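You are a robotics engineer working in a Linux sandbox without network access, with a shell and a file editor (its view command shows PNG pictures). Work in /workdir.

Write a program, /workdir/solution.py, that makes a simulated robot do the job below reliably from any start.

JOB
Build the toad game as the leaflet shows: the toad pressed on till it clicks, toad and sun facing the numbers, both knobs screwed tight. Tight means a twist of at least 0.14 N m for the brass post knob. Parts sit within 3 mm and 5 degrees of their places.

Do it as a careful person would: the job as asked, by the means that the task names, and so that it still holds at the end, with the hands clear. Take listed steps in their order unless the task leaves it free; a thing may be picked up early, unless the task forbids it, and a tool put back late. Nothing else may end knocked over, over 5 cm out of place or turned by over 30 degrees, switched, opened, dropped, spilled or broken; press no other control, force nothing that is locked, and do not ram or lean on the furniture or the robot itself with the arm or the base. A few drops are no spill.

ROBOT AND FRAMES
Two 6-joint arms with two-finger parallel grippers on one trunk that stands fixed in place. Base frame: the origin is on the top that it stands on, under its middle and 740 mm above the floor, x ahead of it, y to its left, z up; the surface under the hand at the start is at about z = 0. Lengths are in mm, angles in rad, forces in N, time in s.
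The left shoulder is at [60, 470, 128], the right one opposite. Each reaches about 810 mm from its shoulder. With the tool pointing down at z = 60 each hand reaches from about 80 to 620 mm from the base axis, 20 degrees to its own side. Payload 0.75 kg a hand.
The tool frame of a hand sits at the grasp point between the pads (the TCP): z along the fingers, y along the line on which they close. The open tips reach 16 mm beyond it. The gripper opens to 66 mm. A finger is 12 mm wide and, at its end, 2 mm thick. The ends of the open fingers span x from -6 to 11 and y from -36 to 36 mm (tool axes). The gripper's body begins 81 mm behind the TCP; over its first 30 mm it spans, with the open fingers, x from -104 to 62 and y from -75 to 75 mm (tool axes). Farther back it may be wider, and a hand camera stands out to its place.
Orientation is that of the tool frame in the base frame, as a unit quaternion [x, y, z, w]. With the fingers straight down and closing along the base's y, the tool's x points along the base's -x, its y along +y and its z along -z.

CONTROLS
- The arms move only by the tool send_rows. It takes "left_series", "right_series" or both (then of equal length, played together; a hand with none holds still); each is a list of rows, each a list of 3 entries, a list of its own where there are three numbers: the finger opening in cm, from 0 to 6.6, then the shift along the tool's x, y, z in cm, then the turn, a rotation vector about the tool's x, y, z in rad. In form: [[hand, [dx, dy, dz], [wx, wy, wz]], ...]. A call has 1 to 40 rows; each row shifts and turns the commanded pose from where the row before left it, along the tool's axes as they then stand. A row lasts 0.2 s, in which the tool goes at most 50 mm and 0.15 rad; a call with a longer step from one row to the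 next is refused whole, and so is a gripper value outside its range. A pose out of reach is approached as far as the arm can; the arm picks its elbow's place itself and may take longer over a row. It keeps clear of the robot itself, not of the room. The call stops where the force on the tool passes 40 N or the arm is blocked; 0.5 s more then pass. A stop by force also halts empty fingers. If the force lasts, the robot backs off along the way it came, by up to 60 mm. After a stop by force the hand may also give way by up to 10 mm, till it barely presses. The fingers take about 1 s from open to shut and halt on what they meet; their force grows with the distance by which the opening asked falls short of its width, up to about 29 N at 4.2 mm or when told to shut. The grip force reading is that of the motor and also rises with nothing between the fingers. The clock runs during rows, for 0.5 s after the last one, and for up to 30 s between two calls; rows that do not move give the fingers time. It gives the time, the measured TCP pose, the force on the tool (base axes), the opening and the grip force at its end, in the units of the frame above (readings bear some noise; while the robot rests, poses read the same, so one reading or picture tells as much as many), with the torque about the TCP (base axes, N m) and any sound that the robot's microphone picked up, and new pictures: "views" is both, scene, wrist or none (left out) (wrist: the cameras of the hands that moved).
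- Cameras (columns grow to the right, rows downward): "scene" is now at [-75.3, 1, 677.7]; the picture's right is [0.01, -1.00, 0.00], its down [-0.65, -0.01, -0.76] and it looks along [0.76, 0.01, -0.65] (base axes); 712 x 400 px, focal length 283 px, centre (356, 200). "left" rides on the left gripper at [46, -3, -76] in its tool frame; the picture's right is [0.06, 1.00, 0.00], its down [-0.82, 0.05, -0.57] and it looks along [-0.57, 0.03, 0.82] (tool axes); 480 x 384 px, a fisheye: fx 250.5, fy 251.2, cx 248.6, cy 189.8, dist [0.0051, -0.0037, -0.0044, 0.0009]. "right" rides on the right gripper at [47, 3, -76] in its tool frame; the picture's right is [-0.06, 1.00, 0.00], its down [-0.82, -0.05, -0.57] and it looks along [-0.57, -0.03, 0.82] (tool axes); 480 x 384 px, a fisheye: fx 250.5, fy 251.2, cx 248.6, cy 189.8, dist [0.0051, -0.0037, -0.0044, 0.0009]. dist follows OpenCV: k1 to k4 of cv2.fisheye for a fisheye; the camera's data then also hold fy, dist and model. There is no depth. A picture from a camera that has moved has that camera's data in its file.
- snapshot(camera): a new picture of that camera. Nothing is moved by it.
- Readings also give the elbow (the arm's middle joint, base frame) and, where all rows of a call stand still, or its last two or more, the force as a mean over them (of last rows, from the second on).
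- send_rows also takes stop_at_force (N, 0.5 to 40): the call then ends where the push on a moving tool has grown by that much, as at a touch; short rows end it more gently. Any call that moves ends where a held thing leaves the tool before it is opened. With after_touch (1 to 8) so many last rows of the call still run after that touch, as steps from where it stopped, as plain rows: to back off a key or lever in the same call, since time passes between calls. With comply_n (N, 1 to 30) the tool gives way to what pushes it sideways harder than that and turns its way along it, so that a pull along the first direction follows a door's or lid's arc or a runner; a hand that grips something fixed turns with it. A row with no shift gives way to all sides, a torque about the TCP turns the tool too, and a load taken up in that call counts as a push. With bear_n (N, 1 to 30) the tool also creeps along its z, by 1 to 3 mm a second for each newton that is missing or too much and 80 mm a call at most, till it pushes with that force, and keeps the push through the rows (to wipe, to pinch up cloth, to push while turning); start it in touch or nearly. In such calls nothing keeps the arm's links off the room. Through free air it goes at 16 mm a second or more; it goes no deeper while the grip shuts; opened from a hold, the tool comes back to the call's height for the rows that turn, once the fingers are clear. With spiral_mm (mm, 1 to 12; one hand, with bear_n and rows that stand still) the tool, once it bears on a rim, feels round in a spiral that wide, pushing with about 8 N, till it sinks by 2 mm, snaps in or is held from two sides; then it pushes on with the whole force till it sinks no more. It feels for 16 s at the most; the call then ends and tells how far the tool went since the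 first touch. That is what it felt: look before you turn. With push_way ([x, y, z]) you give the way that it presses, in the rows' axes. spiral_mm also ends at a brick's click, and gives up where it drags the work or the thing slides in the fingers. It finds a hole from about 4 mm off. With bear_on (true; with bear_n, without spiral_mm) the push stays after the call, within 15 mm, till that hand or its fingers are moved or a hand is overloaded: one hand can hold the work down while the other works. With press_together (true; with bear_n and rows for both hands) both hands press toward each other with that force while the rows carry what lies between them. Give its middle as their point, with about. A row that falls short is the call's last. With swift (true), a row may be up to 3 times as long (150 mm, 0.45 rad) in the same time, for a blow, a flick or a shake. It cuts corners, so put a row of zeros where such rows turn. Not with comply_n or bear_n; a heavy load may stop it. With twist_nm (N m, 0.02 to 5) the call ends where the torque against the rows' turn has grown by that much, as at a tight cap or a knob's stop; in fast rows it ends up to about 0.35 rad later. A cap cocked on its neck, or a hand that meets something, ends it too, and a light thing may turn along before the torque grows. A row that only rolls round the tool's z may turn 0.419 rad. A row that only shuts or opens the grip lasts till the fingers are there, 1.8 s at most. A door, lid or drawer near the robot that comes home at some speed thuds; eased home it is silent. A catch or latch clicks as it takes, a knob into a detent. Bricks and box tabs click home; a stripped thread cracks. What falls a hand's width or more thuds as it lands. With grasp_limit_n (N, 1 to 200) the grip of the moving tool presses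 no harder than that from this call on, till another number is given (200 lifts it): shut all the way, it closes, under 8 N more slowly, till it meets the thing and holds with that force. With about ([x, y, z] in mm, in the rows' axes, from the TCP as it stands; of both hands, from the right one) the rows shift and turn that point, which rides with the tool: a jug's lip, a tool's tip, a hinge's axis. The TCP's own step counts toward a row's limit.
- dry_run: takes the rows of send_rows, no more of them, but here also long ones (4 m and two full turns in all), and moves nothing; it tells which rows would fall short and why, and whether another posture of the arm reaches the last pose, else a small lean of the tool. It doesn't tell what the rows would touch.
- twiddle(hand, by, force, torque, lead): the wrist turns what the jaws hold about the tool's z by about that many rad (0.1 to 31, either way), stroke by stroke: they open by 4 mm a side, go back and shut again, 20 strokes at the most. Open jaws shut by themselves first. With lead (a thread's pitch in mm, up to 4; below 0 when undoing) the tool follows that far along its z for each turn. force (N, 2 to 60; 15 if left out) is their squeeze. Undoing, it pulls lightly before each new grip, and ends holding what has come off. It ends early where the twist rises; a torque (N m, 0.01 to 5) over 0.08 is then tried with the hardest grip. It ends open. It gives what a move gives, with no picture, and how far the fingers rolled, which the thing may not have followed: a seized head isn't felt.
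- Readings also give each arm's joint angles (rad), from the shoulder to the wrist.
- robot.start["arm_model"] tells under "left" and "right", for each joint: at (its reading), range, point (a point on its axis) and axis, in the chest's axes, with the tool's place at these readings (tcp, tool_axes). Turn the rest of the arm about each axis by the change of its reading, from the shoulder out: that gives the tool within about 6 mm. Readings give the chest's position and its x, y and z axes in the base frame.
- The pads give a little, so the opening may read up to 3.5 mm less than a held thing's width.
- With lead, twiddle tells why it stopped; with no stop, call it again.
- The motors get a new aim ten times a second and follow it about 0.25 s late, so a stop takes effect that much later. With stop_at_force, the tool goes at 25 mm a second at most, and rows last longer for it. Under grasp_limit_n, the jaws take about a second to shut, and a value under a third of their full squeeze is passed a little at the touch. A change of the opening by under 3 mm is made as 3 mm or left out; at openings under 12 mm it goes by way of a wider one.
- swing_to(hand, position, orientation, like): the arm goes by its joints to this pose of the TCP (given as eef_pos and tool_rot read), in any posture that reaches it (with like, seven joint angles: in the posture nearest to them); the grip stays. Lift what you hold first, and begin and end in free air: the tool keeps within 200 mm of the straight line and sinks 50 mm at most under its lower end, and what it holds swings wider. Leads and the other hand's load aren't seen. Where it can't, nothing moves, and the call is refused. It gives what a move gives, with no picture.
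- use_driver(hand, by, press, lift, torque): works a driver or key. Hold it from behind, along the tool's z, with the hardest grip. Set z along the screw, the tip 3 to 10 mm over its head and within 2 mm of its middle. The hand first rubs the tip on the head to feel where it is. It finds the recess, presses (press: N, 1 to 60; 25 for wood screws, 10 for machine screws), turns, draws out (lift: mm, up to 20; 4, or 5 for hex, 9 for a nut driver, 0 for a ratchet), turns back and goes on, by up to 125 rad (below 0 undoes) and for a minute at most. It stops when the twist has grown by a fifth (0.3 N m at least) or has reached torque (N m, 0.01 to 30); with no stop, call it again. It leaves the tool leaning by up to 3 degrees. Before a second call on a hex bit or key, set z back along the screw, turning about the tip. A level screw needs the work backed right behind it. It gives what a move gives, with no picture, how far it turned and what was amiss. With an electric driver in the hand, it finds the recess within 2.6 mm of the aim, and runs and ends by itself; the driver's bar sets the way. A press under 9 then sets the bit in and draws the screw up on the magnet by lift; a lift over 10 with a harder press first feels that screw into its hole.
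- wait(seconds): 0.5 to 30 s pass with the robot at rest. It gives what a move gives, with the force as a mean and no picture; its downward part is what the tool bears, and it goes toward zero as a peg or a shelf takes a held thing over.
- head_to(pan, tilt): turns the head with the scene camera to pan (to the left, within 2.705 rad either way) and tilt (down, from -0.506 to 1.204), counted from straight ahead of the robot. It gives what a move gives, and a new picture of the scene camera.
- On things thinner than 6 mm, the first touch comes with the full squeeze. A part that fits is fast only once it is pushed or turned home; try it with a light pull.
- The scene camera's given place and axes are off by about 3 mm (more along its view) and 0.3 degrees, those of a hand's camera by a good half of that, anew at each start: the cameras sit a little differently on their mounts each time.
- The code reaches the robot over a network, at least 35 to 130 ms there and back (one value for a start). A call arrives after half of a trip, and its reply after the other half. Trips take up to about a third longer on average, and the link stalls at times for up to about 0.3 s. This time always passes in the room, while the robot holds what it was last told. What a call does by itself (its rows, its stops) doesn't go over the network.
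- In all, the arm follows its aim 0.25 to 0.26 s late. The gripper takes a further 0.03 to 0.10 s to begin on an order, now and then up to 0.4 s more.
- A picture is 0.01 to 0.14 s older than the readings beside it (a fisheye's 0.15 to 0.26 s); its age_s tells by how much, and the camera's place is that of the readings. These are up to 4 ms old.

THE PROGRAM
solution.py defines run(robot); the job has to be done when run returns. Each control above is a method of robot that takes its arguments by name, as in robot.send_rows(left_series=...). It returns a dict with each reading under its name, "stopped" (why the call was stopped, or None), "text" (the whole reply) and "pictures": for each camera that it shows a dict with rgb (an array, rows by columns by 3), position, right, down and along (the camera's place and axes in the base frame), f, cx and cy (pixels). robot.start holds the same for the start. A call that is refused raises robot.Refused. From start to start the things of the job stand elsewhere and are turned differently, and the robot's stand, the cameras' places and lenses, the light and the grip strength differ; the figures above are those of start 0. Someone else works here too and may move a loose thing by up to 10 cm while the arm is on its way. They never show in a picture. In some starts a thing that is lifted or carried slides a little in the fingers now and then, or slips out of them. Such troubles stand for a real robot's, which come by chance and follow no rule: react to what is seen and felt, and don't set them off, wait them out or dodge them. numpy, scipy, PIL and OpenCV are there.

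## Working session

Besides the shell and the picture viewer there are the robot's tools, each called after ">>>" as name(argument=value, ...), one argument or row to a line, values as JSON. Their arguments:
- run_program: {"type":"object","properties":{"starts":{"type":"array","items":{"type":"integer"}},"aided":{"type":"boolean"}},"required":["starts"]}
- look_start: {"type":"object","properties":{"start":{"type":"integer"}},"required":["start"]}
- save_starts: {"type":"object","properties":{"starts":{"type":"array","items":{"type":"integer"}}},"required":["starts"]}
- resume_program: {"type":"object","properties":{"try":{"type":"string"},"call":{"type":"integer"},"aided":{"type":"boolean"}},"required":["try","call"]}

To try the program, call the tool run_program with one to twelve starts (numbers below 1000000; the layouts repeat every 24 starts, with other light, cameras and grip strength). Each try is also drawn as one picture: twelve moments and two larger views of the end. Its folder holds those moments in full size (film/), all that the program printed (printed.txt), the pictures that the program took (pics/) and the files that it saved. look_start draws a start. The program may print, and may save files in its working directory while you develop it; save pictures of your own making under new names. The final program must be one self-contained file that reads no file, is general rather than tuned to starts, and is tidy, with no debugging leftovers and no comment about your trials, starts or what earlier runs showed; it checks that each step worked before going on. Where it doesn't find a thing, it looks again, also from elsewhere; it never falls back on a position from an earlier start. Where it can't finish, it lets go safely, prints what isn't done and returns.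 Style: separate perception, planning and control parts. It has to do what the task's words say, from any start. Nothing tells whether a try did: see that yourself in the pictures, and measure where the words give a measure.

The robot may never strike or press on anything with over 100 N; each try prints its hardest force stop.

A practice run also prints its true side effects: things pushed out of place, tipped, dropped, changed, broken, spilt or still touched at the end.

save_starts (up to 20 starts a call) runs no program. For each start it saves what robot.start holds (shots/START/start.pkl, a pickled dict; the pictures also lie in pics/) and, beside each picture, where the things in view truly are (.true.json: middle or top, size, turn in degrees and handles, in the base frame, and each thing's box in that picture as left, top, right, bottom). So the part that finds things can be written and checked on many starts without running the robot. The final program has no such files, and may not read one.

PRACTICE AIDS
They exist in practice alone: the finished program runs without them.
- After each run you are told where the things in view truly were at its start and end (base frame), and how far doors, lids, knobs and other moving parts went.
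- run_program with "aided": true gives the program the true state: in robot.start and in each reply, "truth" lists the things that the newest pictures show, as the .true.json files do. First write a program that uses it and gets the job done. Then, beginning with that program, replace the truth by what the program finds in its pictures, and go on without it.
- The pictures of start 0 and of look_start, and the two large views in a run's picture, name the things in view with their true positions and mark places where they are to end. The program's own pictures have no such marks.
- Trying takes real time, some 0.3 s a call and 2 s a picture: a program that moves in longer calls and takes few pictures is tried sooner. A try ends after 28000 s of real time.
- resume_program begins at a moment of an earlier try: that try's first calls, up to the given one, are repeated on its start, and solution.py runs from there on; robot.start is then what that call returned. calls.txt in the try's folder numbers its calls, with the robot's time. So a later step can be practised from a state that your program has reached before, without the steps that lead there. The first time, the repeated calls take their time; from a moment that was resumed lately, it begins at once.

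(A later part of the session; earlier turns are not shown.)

```bash
cd /workdir; ls runs/052_start180 | grep "^v" | sed -n '1,4p'; ls runs/052_start180/c*.pkl; cat tools/rp.py; cat /tmp/z.py; cat tools/hook.py
```

```text
v003.pkl
v003.png
v007.pkl
v007.png
runs/052_start180/c0.pkl
runs/052_start180/c1061.pkl
runs/052_start180/c1564.pkl
runs/052_start180/c1596.pkl
runs/052_start180/c162.pkl
runs/052_start180/c272.pkl
runs/052_start180/c375.pkl
runs/052_start180/c434.pkl
runs/052_start180/c47.pkl
runs/052_start180/c533.pkl
runs/052_start180/c594.pkl
runs/052_start180/c647.pkl
runs/052_start180/c67.pkl
runs/052_start180/c728.pkl
runs/052_start180/c787.pkl
runs/052_start180/c840.pkl
runs/052_start180/c913.pkl
# offline replay from a checkpoint with the recorded pictures
exec(open('/workdir/tools/mv.py').read())
import re
class End(BaseException): pass
class Replay:
    class Refused(Exception): pass
    def __init__(s,run,first,last,J):
        s.d='/workdir/runs/'+run; s.J=J; s.n=first; s.last=last
        s.pics=sorted((int(m[1]),m[2]) for f in os.listdir(s.d+'/pics') for m in [re.match(r'(\d+)_(\w+)\.json',f)] if m)
        calls={int(l.split()[0]):l.split()[3] for l in open(s.d+'/calls.txt') if l[0].isdigit()}
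        cs=[c for c in sorted(calls) if calls[c] in('snapshot','head_to')]; ps=[p for p in s.pics if p[0]>0]; assert len(cs)==len(ps),(len(cs),len(ps))
        s.file={c:p[0] for c,p in zip(cs,ps)}; s.pics=[(c,p[1]) for c,p in zip(cs,ps) if calls[c]=='snapshot']
        s.grips=[(int(m[1]),eval(m[2])) for l in open(s.d+'/log.txt') for m in [re.match(r'\[(\d+) .*fingers 0 (\[.*\])',l)] if m]
        s.state={a.side:dict(T=a.reading@a.tare,w=a.opening) for a in J.station.arms}; s.start=dict(t=0)
    def data(s,n,c):
        n=s.file[n]
        d=json.load(open('%s/pics/%03d_%s.json'%(s.d,n,c))); d['rgb']=cv2.imread('%s/pics/%03d_%s.png'%(s.d,n,c))[:,:,::-1].copy(); return d
    def place(s,side,n):
        a=s.J.station.arms[side=='right']; d=json.load(open('%s/pics/%03d_%s.json'%(s.d,s.file[n],side)))
        s.state[side]['T']=pose(Rotation.from_matrix(np.c_[d['right'],d['down'],d['along']]).as_matrix(),d['position'])@inv(a.nominal_mount)
    def reply(s):
        r=dict(stopped=None,text='',t=0)
        for k,v in s.state.items(): r.update({k+'_eef_pos':v['T'][:3,3],k+'_tool_rot':Rotation.from_matrix(v['T'][:3,:3]).as_quat(),k+'_grip_width':v['w'],k+'_force':[0,0,0],k+'_ft_torque':[0,0,0]})
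        return r
    def ahead(s,side):
        nx=[p for p in s.pics if p[0]>s.n and p[1]==side]
        if nx: s.place(side,nx[0][0])
    def free(s,side,T):
        a=s.J.station.arms[side=='right']; s.state[side]['T']=T
    def snapshot(s,camera):
        nx=[p for p in s.pics if p[0]>s.n]
        if not nx or nx[0][0]>s.last: raise End
        if nx[0][1]!=camera: log('!! wanted',camera,'recorded',nx[0])
        n=next(p[0] for p in nx if p[1]==camera); s.n=n; DEV['calls']=n-1
        if camera!='scene':
            s.place(camera,n)
            if camera=='left' and [p for p in s.pics if n<p[0]<=n+2 and p[1]=='right']: s.place('right',next(p[0] for p in s.pics if p[0]>n))
            for a in s.J.station.arms: a.tare=np.eye(4); a.note(s.reply())
        r=s.reply(); r['pictures']={camera:s.data(n,camera)}; DEV['calls']=n; return r
    def wait(s,seconds): return s.reply()
    def head_to(s,**k): return s.reply()
    def swing_to(s,**k): return s.reply()
    def send_rows(s,**k):
        for side in ('left','right'):
            if side+'_series' in k:
                w=k[side+'_series'][-1][0]*10
                if w: s.state[side]['w']=w
                elif s.state[side].get('asked',1)!=0 and s.J.station.arms[side=='right'].load is None:
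                    s.state[side]['w']=next(g[1][0] for g in s.grips if g[0]>s.n)
                s.state[side]['asked']=w
        return s.reply()
def replay(run,first,last):
    J=load('/workdir/runs/%s/c%d'%(run,first)); R=J.station.robot=Replay(run,first,last,J); DEV['J']=J; DEV['log']=sys.stdout; DEV['calls']=first
    def follow(st,paths,*a,**k):
        for arm,path in paths.items(): R.state[arm.side]['T']=arm.commanded=arm.linkage.tool(path[-1]-arm.offsets)
        for arm in st.arms: arm.tare=np.eye(4); arm.note(R.reply())
    Station.follow=follow
    G['flush']=lambda n=0:None; G['mark']=lambda J:None
    return J
def go(J,kind):
    try: J.persist(J.build_in,next(s for s in STEPS if s.kind==kind))
    except End: pass
exec(open('/workdir/tools/mv.py').read())
run=sys.argv[1]; kind=sys.argv[2]; size=int(sys.argv[3]); s=int(sys.argv[4]); ims=[];lab=[]
for n in sys.argv[5:]:
    v=load('/workdir/runs/%s/v%03d'%(run,int(n)))
    th=[i for i in v.items if isinstance(i,Thing) and i.kind==kind]; th=[t for t in th if t.held] or th
    th=min(th,key=lambda t:norm(t.middle-v.T[:3,3]))
    its=[i for i in v.items if isinstance(i,Thing) and i.kind!='leaflet']
    ims+=[zoom(v,th,size,s,lines=False),zoom(v,th,size,s,items=its)]; lab+=[n,'%.0f mm'%norm(th.middle-v.T[:3,3])]
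montage(ims,4,labels=lab)
# ---- development hooks
import builtins,pickle,time,sys,io,os,glob,json,traceback
np.set_printoptions(suppress=True,precision=2,linewidth=200)
G=globals(); DEV=dict(robot=None,calls=0,t=0.0,t0=time.time(),n=0,truth={},log=None)
def log(*a):
    if DEV['log'] is None: DEV['log']=open('log.txt','a') if DEV['robot'] is not None else sys.stdout
    builtins.print('[%d %.0f %.0f]'%(DEV['calls'],DEV['t'],time.time()-DEV['t0']),*a,file=DEV['log'],flush=True)
class Pk(pickle.Pickler):
    def persistent_id(s,o):
        if isinstance(o,type) and G.get(o.__name__) is o and o.__module__==Scene.__module__: return ('g',o.__name__)
        if isinstance(o,Shape):
            for k,v in SHAPES.items():
                if v is o: return ('s',k)
            if o is UPPER_ARM_SHAPE: return ('g','UPPER_ARM_SHAPE')
            if o is FOREARM_SHAPE: return ('g','FOREARM_SHAPE')
            if len(o.solids)==9: return ('h',int(round(2*np.abs(o.solids[0].corners[:,1]).min())))
        if isinstance(o,Proxy): return ('r',)
class Upk(pickle.Unpickler):
    def persistent_load(s,p):
        return G[p[1]] if p[0]=='g' else SHAPES[p[1]] if p[0]=='s' else hand_shape(p[1]) if p[0]=='h' else DEV['robot']
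def _pic_get(s): d=dict(s.__dict__); d['_maps']={}; d.pop('tone'); return d
def _pic_set(s,d): s.__dict__.update(d); s.tone=cv2.GaussianBlur(np.sqrt(s.rgb.astype(np.float32)/255+0.02),(0,0),0.6)
Picture.__getstate__=_pic_get; Picture.__setstate__=_pic_set
def _view_get(s): d=dict(s.__dict__); d['blind']=(np.packbits(s.blind>0),s.blind.shape); return d
def _view_set(s,d): s.__dict__.update(d); s.blind=np.unpackbits(d['blind'][0])[:np.prod(d['blind'][1])].reshape(d['blind'][1])
View.__getstate__=_view_get; View.__setstate__=_view_set
def _arm_get(s): d=dict(s.__dict__); d['_blinds']={}; return d
Arm.__getstate__=_arm_get
def dump(name,o):
    with open(name+'.pkl','wb') as f: Pk(f).dump(o)
def load(name):
    with open(name if name.endswith('.pkl') else name+'.pkl','rb') as f: return Upk(f).load()
KN={'toad game cabinet':'cabinet','cream sun board':'sun board','red side board':'side board','pale divider':'divider','green deck':'deck','yellow paddle wheel':'wheel','chrome bridge':'bridge','brass toad':'toad','brass post knob':'knob','toad game leaflet':'leaflet'}
class Proxy:
    def __init__(s,r): s._r=r; s.start=r.start; s.Refused=r.Refused; DEV['robot']=s; s.last=r.start
    def __getattr__(s,name):
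        f=getattr(s._r,name)
        def call(**k):
            DEV['calls']+=1
            try: r=f(**k)
            except s.Refused as e: log('REFUSED',name,str(e)[:200]); raise
            s.last=r
            if name=='swing_to' and r['t']-DEV['t']>1.6: log('slow swing %.1f'%(r['t']-DEV['t']))
            if 't' in r: DEV['t']=r['t']
            if r.get('truth'): DEV['truth']=r['truth']
            if r.get('stopped') or name in('twiddle',) or any(w in r.get('text','').lower() for w in('heard',)): log('REPLY',name,r.get('stopped'),'|',[l for l in r['text'].split('\n') if not l.startswith(('left_','right_','chest','head','t:'))])
            return r
        return call
def draw(view,s=2,gamma=0.75,roi=None,items=None,col=(0,255,255),blind=False):
    im=(255*(view.picture.rgb[:,:,::-1]/255.)**gamma).astype(np.uint8)
    if blind: im[view.blind>0,2]+=40
    im=cv2.resize(im,None,fx=s,fy=s,interpolation=cv2.INTER_CUBIC)
    for it in items if items is not None else [i for i in view.items if isinstance(i,Thing)]:
        idx,_=view.edges(it); u=np.round((view.pixels(apply(it.T,it.shape.point[idx]))+0.5)*s-0.5).astype(int)
        u=u[(u[:,0]>=0)&(u[:,1]>=0)&(u[:,0]<im.shape[1]-1)&(u[:,1]<im.shape[0]-1)]
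        for dx in range(1+(s>3)):
            for dy in range(1+(s>3)): im[u[:,1]+dy,u[:,0]+dx]=col
    if roi is not None:
        x,y,w,h=[int(v) for v in roi]; o=np.zeros((h*s,w*s,3),np.uint8); x=max(x,0);y=max(y,0); c=im[y*s:(y+h)*s,x*s:(x+w)*s]; o[:c.shape[0],:c.shape[1]]=c; im=o
    return im
def montage(ims,cols,f='/workdir/view/a.png',labels=None):
    h=max(i.shape[0] for i in ims); w=max(i.shape[1] for i in ims); rows=(len(ims)+cols-1)//cols
    M=np.zeros((rows*h,cols*w,3),np.uint8)
    for k,i in enumerate(ims):
        M[k//cols*h:k//cols*h+i.shape[0],k%cols*w:k%cols*w+i.shape[1]]=i
        if labels: cv2.putText(M,str(labels[k]),(k%cols*w+4,k//cols*h+14),cv2.FONT_HERSHEY_SIMPLEX,0.5,(0,255,0),1)
    cv2.imwrite(f,M)
def P(T): return '(%.1f %.1f %.1f | %.1f %.1f %.1f)'%(*T[:3,3],*Rotation.from_matrix(T[:3,:3]).as_euler('xyz',degrees=True))
def S(step): return '(%.2f %.2f %.2f | %.2f %.2f %.2f)'%(*step[:3],*(step[3:]/DEG))
def wrap_method(cls,name,after=None,before=None):
    f=cls.__dict__[name]; static=isinstance(f,staticmethod); f=f.__func__ if static else f
    def g(*a,**k):
        if before: before(*a,**k)
        r=f(*a,**k)
        if after: after(r,*a,**k)
        return r
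    setattr(cls,name,staticmethod(g) if static else g)
def true_of(thing):
    c=[t for t in DEV['truth'].get('things',[]) if KN.get(t['name'],'tray') in thing.kind] if isinstance(DEV['truth'],dict) else [t for t in DEV['truth'] if KN.get(t['name'],'tray') in thing.kind]
    return min(c,key=lambda t:norm(np.subtract(t['centre'],thing.middle))) if c else None
def resume(robot,path):
    robot=Proxy(robot); J=load('/workdir/runs/'+path); DEV['calls']=int(path.split('/c')[-1]); DEV['t']=robot.start['t']
    if not isinstance(J,Job):
        J.station.__dict__.setdefault('sounds',''); J=Job(J.station,J.planner); J.parts=J.scene.all(*[s.kind for s in STEPS]); J.site=J.scene.one('cabinet').T
    DEV['J']=J
    for t in J.scene.things+J.parts: t.__dict__.setdefault('failed_grasps',[])
    J.planner.__dict__.setdefault('random',np.random.default_rng(0))
    for a in J.station.arms:
        if 'bias' not in a.__dict__: a.__dict__.pop('lags',0); a.bias=np.zeros(6)
        a.__dict__.setdefault('tare',np.eye(4)); a.note(robot.start)
    return J
def fresh(robot):
    st=Station(Proxy(robot),Scene()); DEV['J']=Job(st,Planner(st.scene,st.arms)); return DEV['J']
def truth():
    t=DEV['truth']; return t.get('things',[]) if isinstance(t,dict) else t
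def TR(*kinds):
    for th in DEV['J'].scene.all(*kinds):
        t=true_of(th)
        if t: log('  true',th.kind,t['centre'],t['yaw'],t['tilt'],t['foot_top_z'],'believed',P(th.T),np.round(th.middle))
def mark(J): dump('c%d'%DEV['calls'],J); log('CHECKPOINT')
PICS=[]
def shot(v,label='',thing=None,size=None):
    im=draw(v,2,items=[i for i in v.items if isinstance(i,Thing) and i.kind!='leaflet']); cv2.putText(im,'%d %s'%(DEV['calls'],label),(4,16),0,0.55,(0,255,0),1); cv2.imwrite('v%03d.png'%DEV['calls'],im)
DEPTH={'divider':48,'deck':48,'toad':12,'wheel':10,'bridge':9,'sun board':40,'side board':40,'knob':12.5}

def MS(spot,th):
    d=spot.misses(th); return 'x %.1f..%.1f y %.1f..%.1f z %.1f..%.1f'%tuple(np.c_[d.min(0),d.max(0)].ravel())
def G2(g): return 'pad%s lean%.0f w%.0f'%(np.round(apply(g.pose,PAD)).astype(int),math.degrees(math.acos(np.clip(-g.pose[2,2],-1,1))),g.width)
CUR={}
def verbose():
    G['print']=lambda *a:(log('PRINT',*a),sys.stdout.write('[%d] '%DEV['calls']+' '.join(map(str,a))+'\n'))
    wrap_method(Router,'route',lambda r,s,*a:log('ROUTE',s.thing.kind,r.hold.arm.side,r.way,'%.1f'%r.cost,G2(r.hold.grasp),P(r.target),r.taker and G2(r.taker.grasp)))
    wrap_method(Fitter,'insert',before=lambda s,th,spot,lips:CUR.update(spot=spot),after=lambda r,s,th,spot,lips:log('INSERTED',th.kind,MS(spot,th)))
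    wrap_method(Fitter,'watch',before=lambda s,th,*a:CUR.update(pre=MS(CUR['spot'],th)),after=lambda r,s,th,*a:log('watch',CUR['pre'],'|',MS(CUR['spot'],th),np.round(s.scene.evidence(r[-2:],th),2)))
    wrap_method(Fitter,'observe',lambda r,s,th,spot,*a,**k:log('observed',len(r),MS(spot,th),S(step_between(shift(*PAD),th.carrier.link.T)),spot.base and np.round(s.scene.evidence(r,spot.base),2)))
    wrap_method(Fitter,'lower',lambda r,s,th,T,*a,**k:log('lowered',S(step_between(T,th.carrier.arm.T)),th.carrier.arm.force))
    wrap_method(Fitter,'check_sight',lambda r,s,th,views:(log('sight',th.kind,r,np.round(s.scene.evidence(views,th),2),P(th.T),MS(CUR['spot'],th) if CUR.get('seat') else ''),r or TR(th.kind)))
    wrap_method(Fitter,'check_seat',before=lambda *a:CUR.update(seat=1),after=lambda r,s,th,spot:(CUR.update(seat=0),TR(th.kind,'cabinet')))
    wrap_method(Scene,'find_in_hand',before=lambda s,th,v:CUR.update(ih=th.in_hand),after=lambda r,s,th,v:log('in hand',S(step_between(CUR['ih'],th.in_hand))))
    wrap_method(Scene,'search',lambda r,s,th,views,*a:log('search',th.kind,r,P(th.T),np.round(s.evidence(views,th),2)))
    wrap_method(Scene,'find_near',lambda r,s,th,view:log('find_near',th.kind,r,P(th.T),np.round(s.evidence([view],th),2)))
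    wrap_method(Planner,'next_pull',lambda r,s,goal:log('pull',len(r[0]),P(r[0][-1]),'goal',P(goal),'crowd %.0f'%s.crowding(r[0]).max(),[P(g) for g in r[1]]))
    wrap_method(Scout,'check_table',lambda r,s:log('table',[(t.kind,np.round(s.scene.evidence([VIEWS[-1][1]],t)[0],2).item()) for t in s.scene.all(*FURNITURE,'leaflet')]))
    wrap_method(Fastener,'stroke',lambda r,s,arm,k,spot,gently:(log('stroke',r,'%.1f'%spot.misses(k)[0,2],gently),TR('knob')))
    wrap_method(Fastener,'tighten',lambda r,s,arm:log('tighten',r,'%.2f'%arm.twist))
    wrap_method(Station,'settle',lambda r,s,arm,T,*a,**k:r>1.5*k.get('tolerance',.5) and log('settle miss',arm.side,'%.1f'%r,np.round(arm.T[:3,3]-T[:3,3],1),arm.force,'q',np.round(arm.posture,2),'dq',np.round(1e3*(arm.posture-arm.posture_for(T))),'bias',np.round(1e3*arm.bias)))
    wrap_method(Job,'survey',lambda r,s:TR(*SHAPES))
    wrap_method(Job,'persist',before=lambda s,action,*a:(log('=====',action.__name__,a and a[0].kind),action.__name__!='survey' and mark(s)))
    wrap_method(Station,'set_fingers',lambda r,s,arms,o:log('fingers',o,[a.opening for a in arms]) if o==0 else 0)
    def keep(r,s,*a): VIEWS.append((DEV['calls'],r)); flush(3)
    wrap_method(Station,'look',keep)
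VIEWS=[]
def flush(n=0):
    while len(VIEWS)>n:
        c,v=VIEWS.pop(0); dump('v%03d'%c,v); cv2.imwrite('v%03d.png'%c,LAST.pop(id(v)) if id(v) in LAST else v.picture.rgb[:,:,::-1])
LAST={}
def _rf(r,s,views,*a,**k):
    for c,v in VIEWS:
        if any(v is w for w in views):
            im=draw(v,2,items=[i for i in v.items if isinstance(i,Thing) and i.kind!='leaflet']); cv2.putText(im,str(c),(4,16),0,0.55,(0,255,0),1); LAST[id(v)]=im
wrap_method(Scene,'refine',_rf)
def guarded(f):
    def run(robot):
        try: f(robot)
        except Exception: log(traceback.format_exc()[-900:]); print('CRASH'); mark(DEV['J'])
        finally: flush()
    return run
def finish(J,skip=False):
    try:
        if not skip: J.build()
        else:
            for step in STEPS:
                if J.open_places[step.kind] and (step.kind!='toad' or not any(k.middle[1]>100 for k in J.scene.all('knob'))): J.take_step(step)
                while J.open_places[step.kind]: J.persist(J.build_in,step)
    except Trouble as e: print('Stopped',e)
    J.persist(J.clear_hands); print('open',{k:len(v) for k,v in J.open_places.items() if v},'calls',DEV['calls'],'t %.0f'%DEV['t'],'real %.0f'%(time.time()-DEV['t0']))
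def pin_all(sc):
    for st in STEPS[:7]:
        for t in sc.all(st.kind):
            if t.carrier is not None and getattr(t.carrier,'kind','')==st.base:
                b=sc.one(st.base); t.pin(Spot(b,b.T@min(st.places,key=lambda p:norm(p[:3,3]-t.link.T[:3,3]))))
```

```bash
cd /workdir; cat src/c_vision.py
```

```text
# =============================================================================
# PERCEPTION: pictures, and models fitted to their edges and colours
# =============================================================================
# Ranges of log(red / green), log(blue / green) and log(green), each taken relative to the table top.
COLOURS = {
    "wood": ((0.11, 0.62), (-0.6, 0.15), (-4.0, -0.25)), "pale": ((0.06, 0.5), (-0.6, -0.04), (-2.0, 0.4)),
    "red": ((0.5, 2.5), (-0.6, 0.35), (-4.0, 0.0)), "green": ((-1.2, -0.25), (-0.5, 0.15), (-3.0, 0.3)),
    "brass": ((-0.1, 0.45), (-3.0, -0.33), (-2.5, 0.5)), "yellow": ((-0.1, 0.3), (-3.0, -0.38), (-1.6, 0.5)),
    "cream": ((-0.06, 0.12), (-0.25, 0.06), (-1.1, 0.5)), "grey": ((-0.2, 0.0), (0.07, 0.32), (-1.2, 0.2)),
    "chrome": ((-0.25, 0.13), (-0.17, 0.4), (-2.2, 1.5)),
}


class Picture:
    """One picture with its lens; points are given in the camera's frame (right, down, along)."""

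    def __init__(self, data):
        self.rgb = np.asarray(data["rgb"])
        self.height, self.width = self.rgb.shape[:2]
        self.focal = np.array([data["f"], data.get("fy", data["f"])], float)
        self.middle = np.array([data["cx"], data["cy"]], float) - 0.5
        self.lens = np.asarray(data["dist"], float) if data.get("model") == "fisheye" else None
        axes = Rotation.from_matrix(np.c_[data["right"], data["down"], data["along"]]).as_matrix()
        self.reported = pose(axes, data["position"])
        tone = np.sqrt(self.rgb.astype(np.float32) / 255 + 0.02)
        self.tone = cv2.GaussianBlur(tone, (0, 0), 0.6)
        self.white = np.array([190.0, 172.0, 140.0])
        self._maps = {}

    def colour_map(self, colour):
        """How well each pixel fits a colour, from 0 to 1."""
        if colour not in self._maps:
            red, green, blue = np.log((cv2.GaussianBlur(self.rgb.astype(np.float32), (0, 0), 0.7) + 2) / self.white).T
            fits = [np.clip(0.5 + np.minimum(value - low, high - value) / fade, 0, 1)
                    for value, (low, high), fade in zip((red - green, blue - green, green), COLOURS[colour], (0.08, 0.1, 0.3))]
            fits += [self.standing_out().T] if colour == "chrome" else []
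            self._maps[colour] = np.ascontiguousarray(np.prod(fits, axis=0).T, np.float32)
        return self._maps[colour]

    def standing_out(self):
        """How far each pixel differs from the ground round it, from 0 to 1."""
        tone = np.minimum(250 * self.tone, 255).astype(np.uint8)
        differences = [250 * self.tone - 0.5 - cv2.medianBlur(tone, size) for size in (31, 71)]
        contrast = np.max([np.abs(d).mean(2) + 2 * np.abs(d[..., 0] - d[..., 2]) for d in differences], axis=0)
        return cv2.GaussianBlur(np.clip((contrast - 8) / 14, 0, 1), (0, 0), 0.8)

    def edge_maps(self, blur):
        """For eight directions, by how much each pixel is more of an edge than its surroundings."""
        if blur not in self._maps:
            smooth = cv2.GaussianBlur(self.tone, (0, 0), 0.6)
            gx, gy = (cv2.Sobel(smooth, cv2.CV_32F, dx, 1 - dx, scale=1 / 8) for dx in (1, 0))
            xx, xy, yy = (gx * gx).mean(2), (gx * gy).mean(2), (gy * gy).mean(2)
            angle, strength = 0.5 * np.arctan2(2 * xy, xx - yy), (xx + yy) / (xx + yy + 0.015 ** 2)
            layers = [(strength * np.cos(angle - k * math.pi / 8) ** 8).astype(np.float32) for k in range(8)]
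            self._maps[blur] = np.array([cv2.GaussianBlur(a, (0, 0), blur) - cv2.GaussianBlur(a, (0, 0), 3 * blur + 2) for a in layers]) * blur
        return self._maps[blur]

    def _bend(self, angle):
        k, square = self.lens, angle * angle
        return angle * (1 + square * (k[0] + square * (k[1] + square * (k[2] + square * k[3]))))

    def project(self, points):
        if self.lens is None:
            return points[..., :2] / np.maximum(points[..., 2:], 1.0) * self.focal + self.middle
        side = np.maximum(np.hypot(points[..., 0], points[..., 1]), 1e-9)
        bent = self._bend(np.minimum(np.arctan2(side, points[..., 2]), 1.7))
        return points[..., :2] * (bent / side)[..., None] * self.focal + self.middle

    def rays(self, pixels):
        plane = (np.asarray(pixels, float) - self.middle) / self.focal
        if self.lens is None:
            return unit(np.concatenate([plane, np.ones_like(plane[..., :1])], axis=-1))
        bent = np.maximum(np.linalg.norm(plane, axis=-1, keepdims=True), 1e-9)
        angle = bent.copy()
        for _ in range(4):
            angle += bent - self._bend(angle)
        return np.concatenate([plane / bent * np.sin(angle), np.cos(angle)], axis=-1)

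    def slopes(self, points):
        """How the pixels change with the points: n x 2 x 3."""
        here = self.project(points)
        return np.stack([(self.project(points + 0.01 * axis) - here) / 0.01 for axis in np.eye(3)], axis=-1)

    def grid(self, step):
        """Every so many pixels, as rows by columns by 2."""
        return np.stack(np.meshgrid(np.arange(0, self.width, step), np.arange(0, self.height, step)), axis=-1) + (step - 1) / 2

    def contains(self, pixels, margin=3):
        inside = np.all((pixels >= margin) & (pixels <= np.array([self.width, self.height]) - 1 - margin), axis=-1)
        if self.lens is None:
            return inside
        return inside & (np.linalg.norm(pixels - self.middle, axis=-1) < 262 - margin)


def lookup(image, pixels):
    """The image at the pixels (... x 2), interpolated."""
    grid = pixels.reshape(-1, 2).astype(np.float32)
    count = len(grid)
    grid = np.resize(grid, (count // 512 + 1, 512, 2)) if count else np.zeros((1, 512, 2), np.float32)
    values = cv2.remap(image, grid, None, cv2.INTER_LINEAR, borderMode=cv2.BORDER_REPLICATE)
    return values.reshape(-1, *image.shape[2:])[:count].reshape(pixels.shape[:-1] + image.shape[2:])


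class Link:
    """A pose that a fit may change; it is drawn back to its home."""
    pinned = False

    def __init__(self, T):
        self.set(T)
        self.covariance = np.zeros((6, 6))

    def set(self, T):
        self.T, self.home, self.pinned = T.copy(), T.copy(), False

    def accept(self, looseness):
        """Moves the home, unless it is pinned, to where a fit has put the link, along the axes on which it is loose."""
        loose = np.r_[np.broadcast_to(looseness[0], 3) > 0.4, np.broadcast_to(looseness[1], 3) > 0.4]
        self.home = self.home @ step_pose(step_between(self.home, self.T) * loose * (not self.pinned))


def chain_pose(chain):
    return functools.reduce(np.matmul, [link.T for link in chain], np.eye(4))


class Item:
    """A shape at the end of a chain of links."""

    def __init__(self, shape, chain):
        self.shape, self.chain = shape, list(chain)

    @property
    def T(self):
        return chain_pose(self.chain)


class View:
    """A picture, the links to its camera, the items that may show in it, where it is blind, and its loose links."""

    def __init__(self, picture, chain, items=(), blind=None, free=()):
        self.picture, self.chain, self.items, self.free = picture, list(chain), list(items), dict(free)
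        self.blind = np.zeros((picture.height, picture.width), np.uint8) if blind is None else blind

    @property
    def T(self):
        return chain_pose(self.chain)

    def pixels(self, points):
        return self.picture.project(apply(inv(self.T), points))

    def first_hits(self, rays, items):
        """For rays from the camera (base axes), how many of their lengths away the nearest of some items lies."""
        eye, nearest = self.T[:3, 3], np.full(len(rays), np.inf)
        for item in items:
            back = inv(item.T)
            nearest = np.minimum(nearest, item.shape.hit(apply(back, eye), rays @ back[:3, :3].T))
        return nearest

    def in_sight(self, points):
        """Which points of the base frame the picture shows."""
        local = apply(inv(self.T), points)
        pixels = self.picture.project(local)
        shown = self.picture.contains(pixels) & (local[:, 2] > 5) & (lookup(self.blind, pixels) == 0)
        rays = points[shown] - self.T[:3, 3]
        shown[shown] = self.first_hits(rays, self.items) > 1 - 0.6 / np.linalg.norm(rays, axis=1)
        return shown

    def shows_well(self, points):
        """Which points of the ground a small thing would be seen on, whole and from near enough."""
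        near = np.linalg.norm(points - self.T[:3, 3], axis=1) < 1.5 * self.picture.focal[0]
        return near & self.in_sight(points + 4 * EZ) & self.in_sight(points + 30 * EZ)

    def share_shown(self, item):
        """The share of an item that neither lies out of the picture nor behind something else."""
        bare = View(self.picture, self.chain, self.others(item), self.blind)
        return bare.in_sight(apply(item.T, item.shape.centre + 0.85 * (item.shape.point[::5] - item.shape.centre))).mean()

    def depth_map(self, items, step=3):
        """How far each pixel sees among some items; 0 where the picture is blind."""
        grid = self.picture.grid(step)
        depth = self.first_hits(self.picture.rays(grid.reshape(-1, 2)) @ self.T[:3, :3].T, items).reshape(grid.shape[:2])
        depth = np.where(self.picture.contains(grid), depth, 0).repeat(step, 0).repeat(step, 1)
        return np.where(self.blind, 0, depth[:self.picture.height, :self.picture.width])

    def others(self, item):
        return [other for other in self.items if other.chain[-1] is not item.chain[-1]]

    def room_for(self, item):
        """How far each pixel sees without an item; 0 where it shows another thing of the same shape."""
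        others = self.others(item)
        twins = self.depth_map([other for other in others if other.shape is item.shape])
        return np.where(ndimage.minimum_filter(np.where(twins > 0, twins, np.inf), 5) < np.inf, 0, self.depth_map(others))

    def unexplained(self, item):
        """1 for each pixel, but 0 near the edges of things other than an item."""
        mask = np.ones(self.blind.shape, np.uint8)
        for other in self.others(item):
            index, shape = self.edges(other)[0], other.shape
            points = shape.point[index] + np.linspace(-0.4, 0.4, 5)[:, None, None] * shape.direction[index] * shape.length[index, None]
            pixels = self.pixels(apply(other.T, points.reshape(-1, 3)))
            column, row = np.round(pixels[self.picture.contains(pixels)]).astype(int).T
            mask[row, column] = 0
        return cv2.erode(mask, np.ones((3, 3), np.uint8))

    def edges(self, item):
        """The item's visible edge points: their index and the number of pixels that each stands for."""
        shape = item.shape
        to_camera = inv(self.T) @ item.T
        sight = unit(inv(to_camera)[:3, 3] - shape.point)
        a, b = np.sum(sight * shape.normal_a, axis=1), np.sum(sight * shape.normal_b, axis=1)
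        index = np.flatnonzero(np.where(shape.soft, a * b < 0, (a > 0) | (b > 0)))
        index = index[self.in_sight(apply(item.T, shape.point[index] + 0.1 * (shape.normal_a[index] + shape.normal_b[index])))]
        ends = [self.picture.project(apply(to_camera, shape.point[index] + k * shape.direction[index])) for k in (0, 1)]
        return index, np.linalg.norm(ends[1] - ends[0], axis=1) * shape.length[index]

    def colour_share(self, item):
        """How well the item's visible skin has its colours, and how many pixels it covers."""
        shape, T = item.shape, item.T
        stride = len(shape.skin) // 600 + 1
        skin, normal, colours = shape.skin[::stride], shape.skin_normal[::stride], shape.skin_colour[::stride]
        sight = apply(inv(T), self.T[:3, 3]) - skin
        facing = np.sum(unit(sight) * normal, axis=1)
        shown = (facing > 0.15) & np.isin(colours, list(COLOURS))
        shown[shown] = self.in_sight(apply(T, skin[shown] + 0.3 * normal[shown]))
        area = stride * facing * (2 * shape.spacing * self.picture.focal[0]) ** 2 / np.sum(sight ** 2, axis=1)
        pixels = self.pixels(apply(T, skin))
        good = sum(area[mine] @ lookup(self.picture.colour_map(colour), pixels[mine])
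                   for colour in set(colours[shown]) for mine in [shown & (colours == colour)])
        return good / max(area[shown].sum(), 1e-9), area[shown].sum()


class EdgeMatch:
    """The edges of a picture that lie near the edge points of one item."""
    CANDIDATES = 4

    def __init__(self, view, item):
        self.view, self.item = view, item
        self.index, self.extent = view.edges(item)
        self.points = item.shape.point[self.index]

    def seek(self, reach):
        view = self.view
        to_camera = inv(view.T) @ self.item.T
        self.origin = view.picture.project(apply(to_camera, self.points))
        tangent = unit(view.picture.project(apply(to_camera, self.points + self.item.shape.direction[self.index])) - self.origin)
        self.normal = np.c_[-tangent[:, 1], tangent[:, 0]]
        offsets = np.arange(-reach - 1.5, reach + 1.6, 0.5)
        line = self.origin[:, None] + offsets[:, None] * self.normal[:, None]
        profile = sum(lookup(view.picture.tone, line + k * tangent[:, None]) for k in (-1.5, 0, 1.5)) / 3
        slope = np.sqrt(np.mean((profile[:, 2:] - profile[:, :-2]) ** 2, axis=2))
        before, here, after = slope[:, :-2], slope[:, 1:-1], slope[:, 2:]
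        strength = np.where((here > before) & (here >= after), here, 0)
        place = offsets[2:-2] + 0.25 * (before - after) / np.minimum(before - 2 * here + after, -1e-9)
        best = np.argsort(-strength, axis=1)[:, :self.CANDIDATES]
        strength = np.take_along_axis(strength, best, 1)
        self.offset = np.where(strength > 0, np.take_along_axis(place, best, 1), 0)
        self.trust = strength ** 2 / (strength ** 2 + 0.012 ** 2) * np.sqrt(np.minimum(strength / 0.05, 1))

    def residuals(self, spread):
        """For each point: the way to the edge in pixels, how much it counts, and the point in the camera's frame."""
        local = apply(inv(self.view.T) @ self.item.T, self.points)
        misses = self.offset - np.sum((self.view.picture.project(local) - self.origin) * self.normal, axis=1)[:, None]
        shares = self.trust * np.exp(-0.5 * (misses / spread) ** 2)
        total = shares.sum(1)
        return (shares * misses).sum(1) / (total + 1e-9), total / (total + 0.15), local

    def borne_out(self):
        """The length in pixels of the item's edges that the picture bears out."""
        return float(self.residuals(0.7)[1] @ self.extent) / 0.87


def link_slopes(chain, sign, world, pull, columns, jacobian):
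    """Adds how the residuals change with each free link of a chain."""
    T = np.eye(4)
    for link in chain:
        T = T @ link.T
        if link in columns:
            rows = np.c_[pull @ T[:3, :3], np.cross(world - T[:3, 3], pull) @ T[:3, :3]]
            jacobian[:, columns[link]:columns[link] + 6] += sign * rows


COARSE_FIT, FINE_FIT = (4.0, 2.8, 1.8, 1.1, 0.7), (2.0, 1.1, 0.7)


def fit(sightings, free, spreads=FINE_FIT):
    """Moves the free links so that the items' edges meet those in the pictures.

    Sightings pair a view with an item; `free` tells for each link how far it may stray from its home,
    in mm and in degrees about its own axes. The spreads are the pixel tolerances of the rounds.
    """
    columns = {link: 6 * k for k, link in enumerate(free)}
    stiffness = np.concatenate([np.r_[np.broadcast_to(mm, 3), np.broadcast_to(deg, 3) * DEG] for mm, deg in free.values()]) ** -2.0
    for k, spread in enumerate(spreads):
        if k == 0 or spread == 1.1:
            matches = [EdgeMatch(view, item) for view, item in sightings]
        for match in matches:
            match.seek(math.ceil(2.5 * spread))
        for _ in range(3):
            hessian = np.diag(stiffness)
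            push = stiffness * np.concatenate([step_between(link.T, link.home) for link in free])
            for match in matches:
                if not len(match.points):
                    continue
                miss, share, local = match.residuals(spread)
                camera = match.view.T
                pull = np.einsum("ni,nij->nj", match.normal, match.view.picture.slopes(local)) @ camera[:3, :3].T
                jacobian = np.zeros((len(miss), len(push)))
                link_slopes(match.item.chain, 1, apply(camera, local), pull, columns, jacobian)
                link_slopes(match.view.chain, -1, apply(camera, local), pull, columns, jacobian)
                weighted = jacobian.T * (share * match.extent / (10 * spread ** 2))
                hessian += weighted @ jacobian
                push += weighted @ miss
            covariance = np.linalg.inv(hessian)
            step = covariance @ push
            for link, column in columns.items():
                link.T = link.T @ step_pose(step[column:column + 6])
                link.covariance = covariance[column:column + 6, column:column + 6]
    return matches


def support(matches):
    """The share of the visible edges that the pictures bear out; little that is visible counts for little."""
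    return sum(match.borne_out() for match in matches) / (sum(match.extent.sum() for match in matches) + 12)


def pose_scores(picture, depth, fresh, shape, poses, count, blur):
    """For poses of a shape in the camera's frame: the sums of its edge and colour fits, and of their weights."""
    def seen(points):
        local = apply(poses, points).astype(np.float32)
        pixels = picture.project(local)
        column = np.clip(pixels[..., 0] + 0.5, 0, picture.width - 1).astype(int)
        row = np.clip(pixels[..., 1] + 0.5, 0, picture.height - 1).astype(int)
        return local, pixels, row, column, (local[..., 2] > 5) & (np.linalg.norm(local, axis=-1) < depth[row, column] + 5)

    def facing(points, normals):
        return eyes @ normals.T - np.sum(points * normals, axis=1)

    eyes, random, sums = inv(poses)[:, :3, 3], np.random.default_rng(0), np.zeros((4, len(poses)))
    odds = shape.length * np.where(shape.soft, 0.5, 1)
    k = random.choice(len(odds), count * (4 if shape.soft.mean() > 0.5 else 1), p=odds / odds.sum())
    local, pixels, row, column, shown = seen(shape.point[k])
    a, b = facing(shape.point[k], shape.normal_a[k]), facing(shape.point[k], shape.normal_b[k])
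    weight = shown * np.where(shape.soft[k], 2.0 * (a * b < 0), (a > 0) | (b > 0))
    along = picture.project(local + shape.direction[k] @ np.swapaxes(poses[:, :3, :3], 1, 2)) - pixels
    layer = np.round(np.arctan2(along[..., 1], along[..., 0]) * 8 / math.pi + 4).astype(int) % 8
    sums[0], sums[1] = np.sum(weight * fresh[row, column] * picture.edge_maps(blur)[layer, row, column], axis=1), weight.sum(1)
    for colour in set(shape.skin_colour) & set(COLOURS):
        mine = np.flatnonzero(shape.skin_colour == colour)
        k = random.choice(mine, math.ceil(count * len(mine) / len(shape.skin)))
        _, _, row, column, shown = seen(shape.skin[k])
        weight = shown * np.maximum(facing(shape.skin[k], shape.skin_normal[k]), 0) / np.linalg.norm(eyes, axis=1)[:, None]
        sums[2] += np.sum(weight * picture.colour_map(colour)[row, column], axis=1)
        sums[3] += weight.sum(1)
    return sums


def ranks_within(groups):
    """For each entry, how many earlier ones belong to the same group."""
    order, ranks = np.argsort(groups, kind="stable"), np.zeros(len(groups), int)
    ranks[order] = np.arange(len(groups)) - np.searchsorted(groups[order], groups[order])
    return ranks


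def best_poses(views, item, poses, keep, blur=1.6, cell=1e4):
    """Those of many poses of an item that suit the views best: no two of them alike, and few from one cell of the table."""
    def spread(poses, each):
        cells = np.floor(apply(poses, [shape.centre])[:, 0, :2] / cell + 0.5) @ (1000, 1)
        return poses[np.argsort(ranks_within(cells) // each, kind="stable")]

    shape = item.shape
    masks = [(view.room_for(item), view.unexplained(item) if shape.radius < 50 else view.blind == 0) for view in views]
    for count, survivors in ((24, len(poses) // 12 + 300), (90, 300), (400, 300)):
        sums = np.hstack([sum(pose_scores(view.picture, *mask, shape, inv(view.T) @ poses[k:k + 1500], count, blur)
                              for view, mask in zip(views, masks)) for k in range(0, len(poses), 1500)])
        scores = sums[0] / (sums[1] + 0.15 * count) + 0.8 * sums[2] / (sums[3] + 0.04 * count)
        poses = spread(poses[np.argsort(-scores)], survivors // 20)[:survivors]
    chosen, corners = [], np.array(list(itertools.product(*zip(shape.low, shape.high))))
    while len(poses) and len(chosen) < 6 * keep:
        chosen.append(poses[0])
        apart = np.min([np.linalg.norm(apply(poses, corners) - apply(poses[0] @ S, corners), axis=-1).max(1) for S in shape.symmetries], axis=0)
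        poses = poses[apart > 5 + 0.08 * shape.radius]
    return spread(np.array(chosen), 2)[:keep]
```

```bash
cd /workdir; ls runs/052_start180 | grep "^v1[01].*png" | tr '\n' ' ' | cut -c1-300; python3 /tmp/z.py 052_start180 knob 70 5 1079 1082 1090 1096 1110 1114 2>&1 | tail -3
```

```text
v1007.png v101.png v1016.png v1025.png v1034.png v1048.png v1063.png v1067.png v1068.png v1072.png v1075.png v1079.png v108.png v1082.png v1090.png v1096.png v1099.png v110.png v1110.png v1114.png v1128.png v1131.png v1139.png v1142.png v1146.png v1149.png v1156.png v1158.png v1165.png v1167.png v11
```

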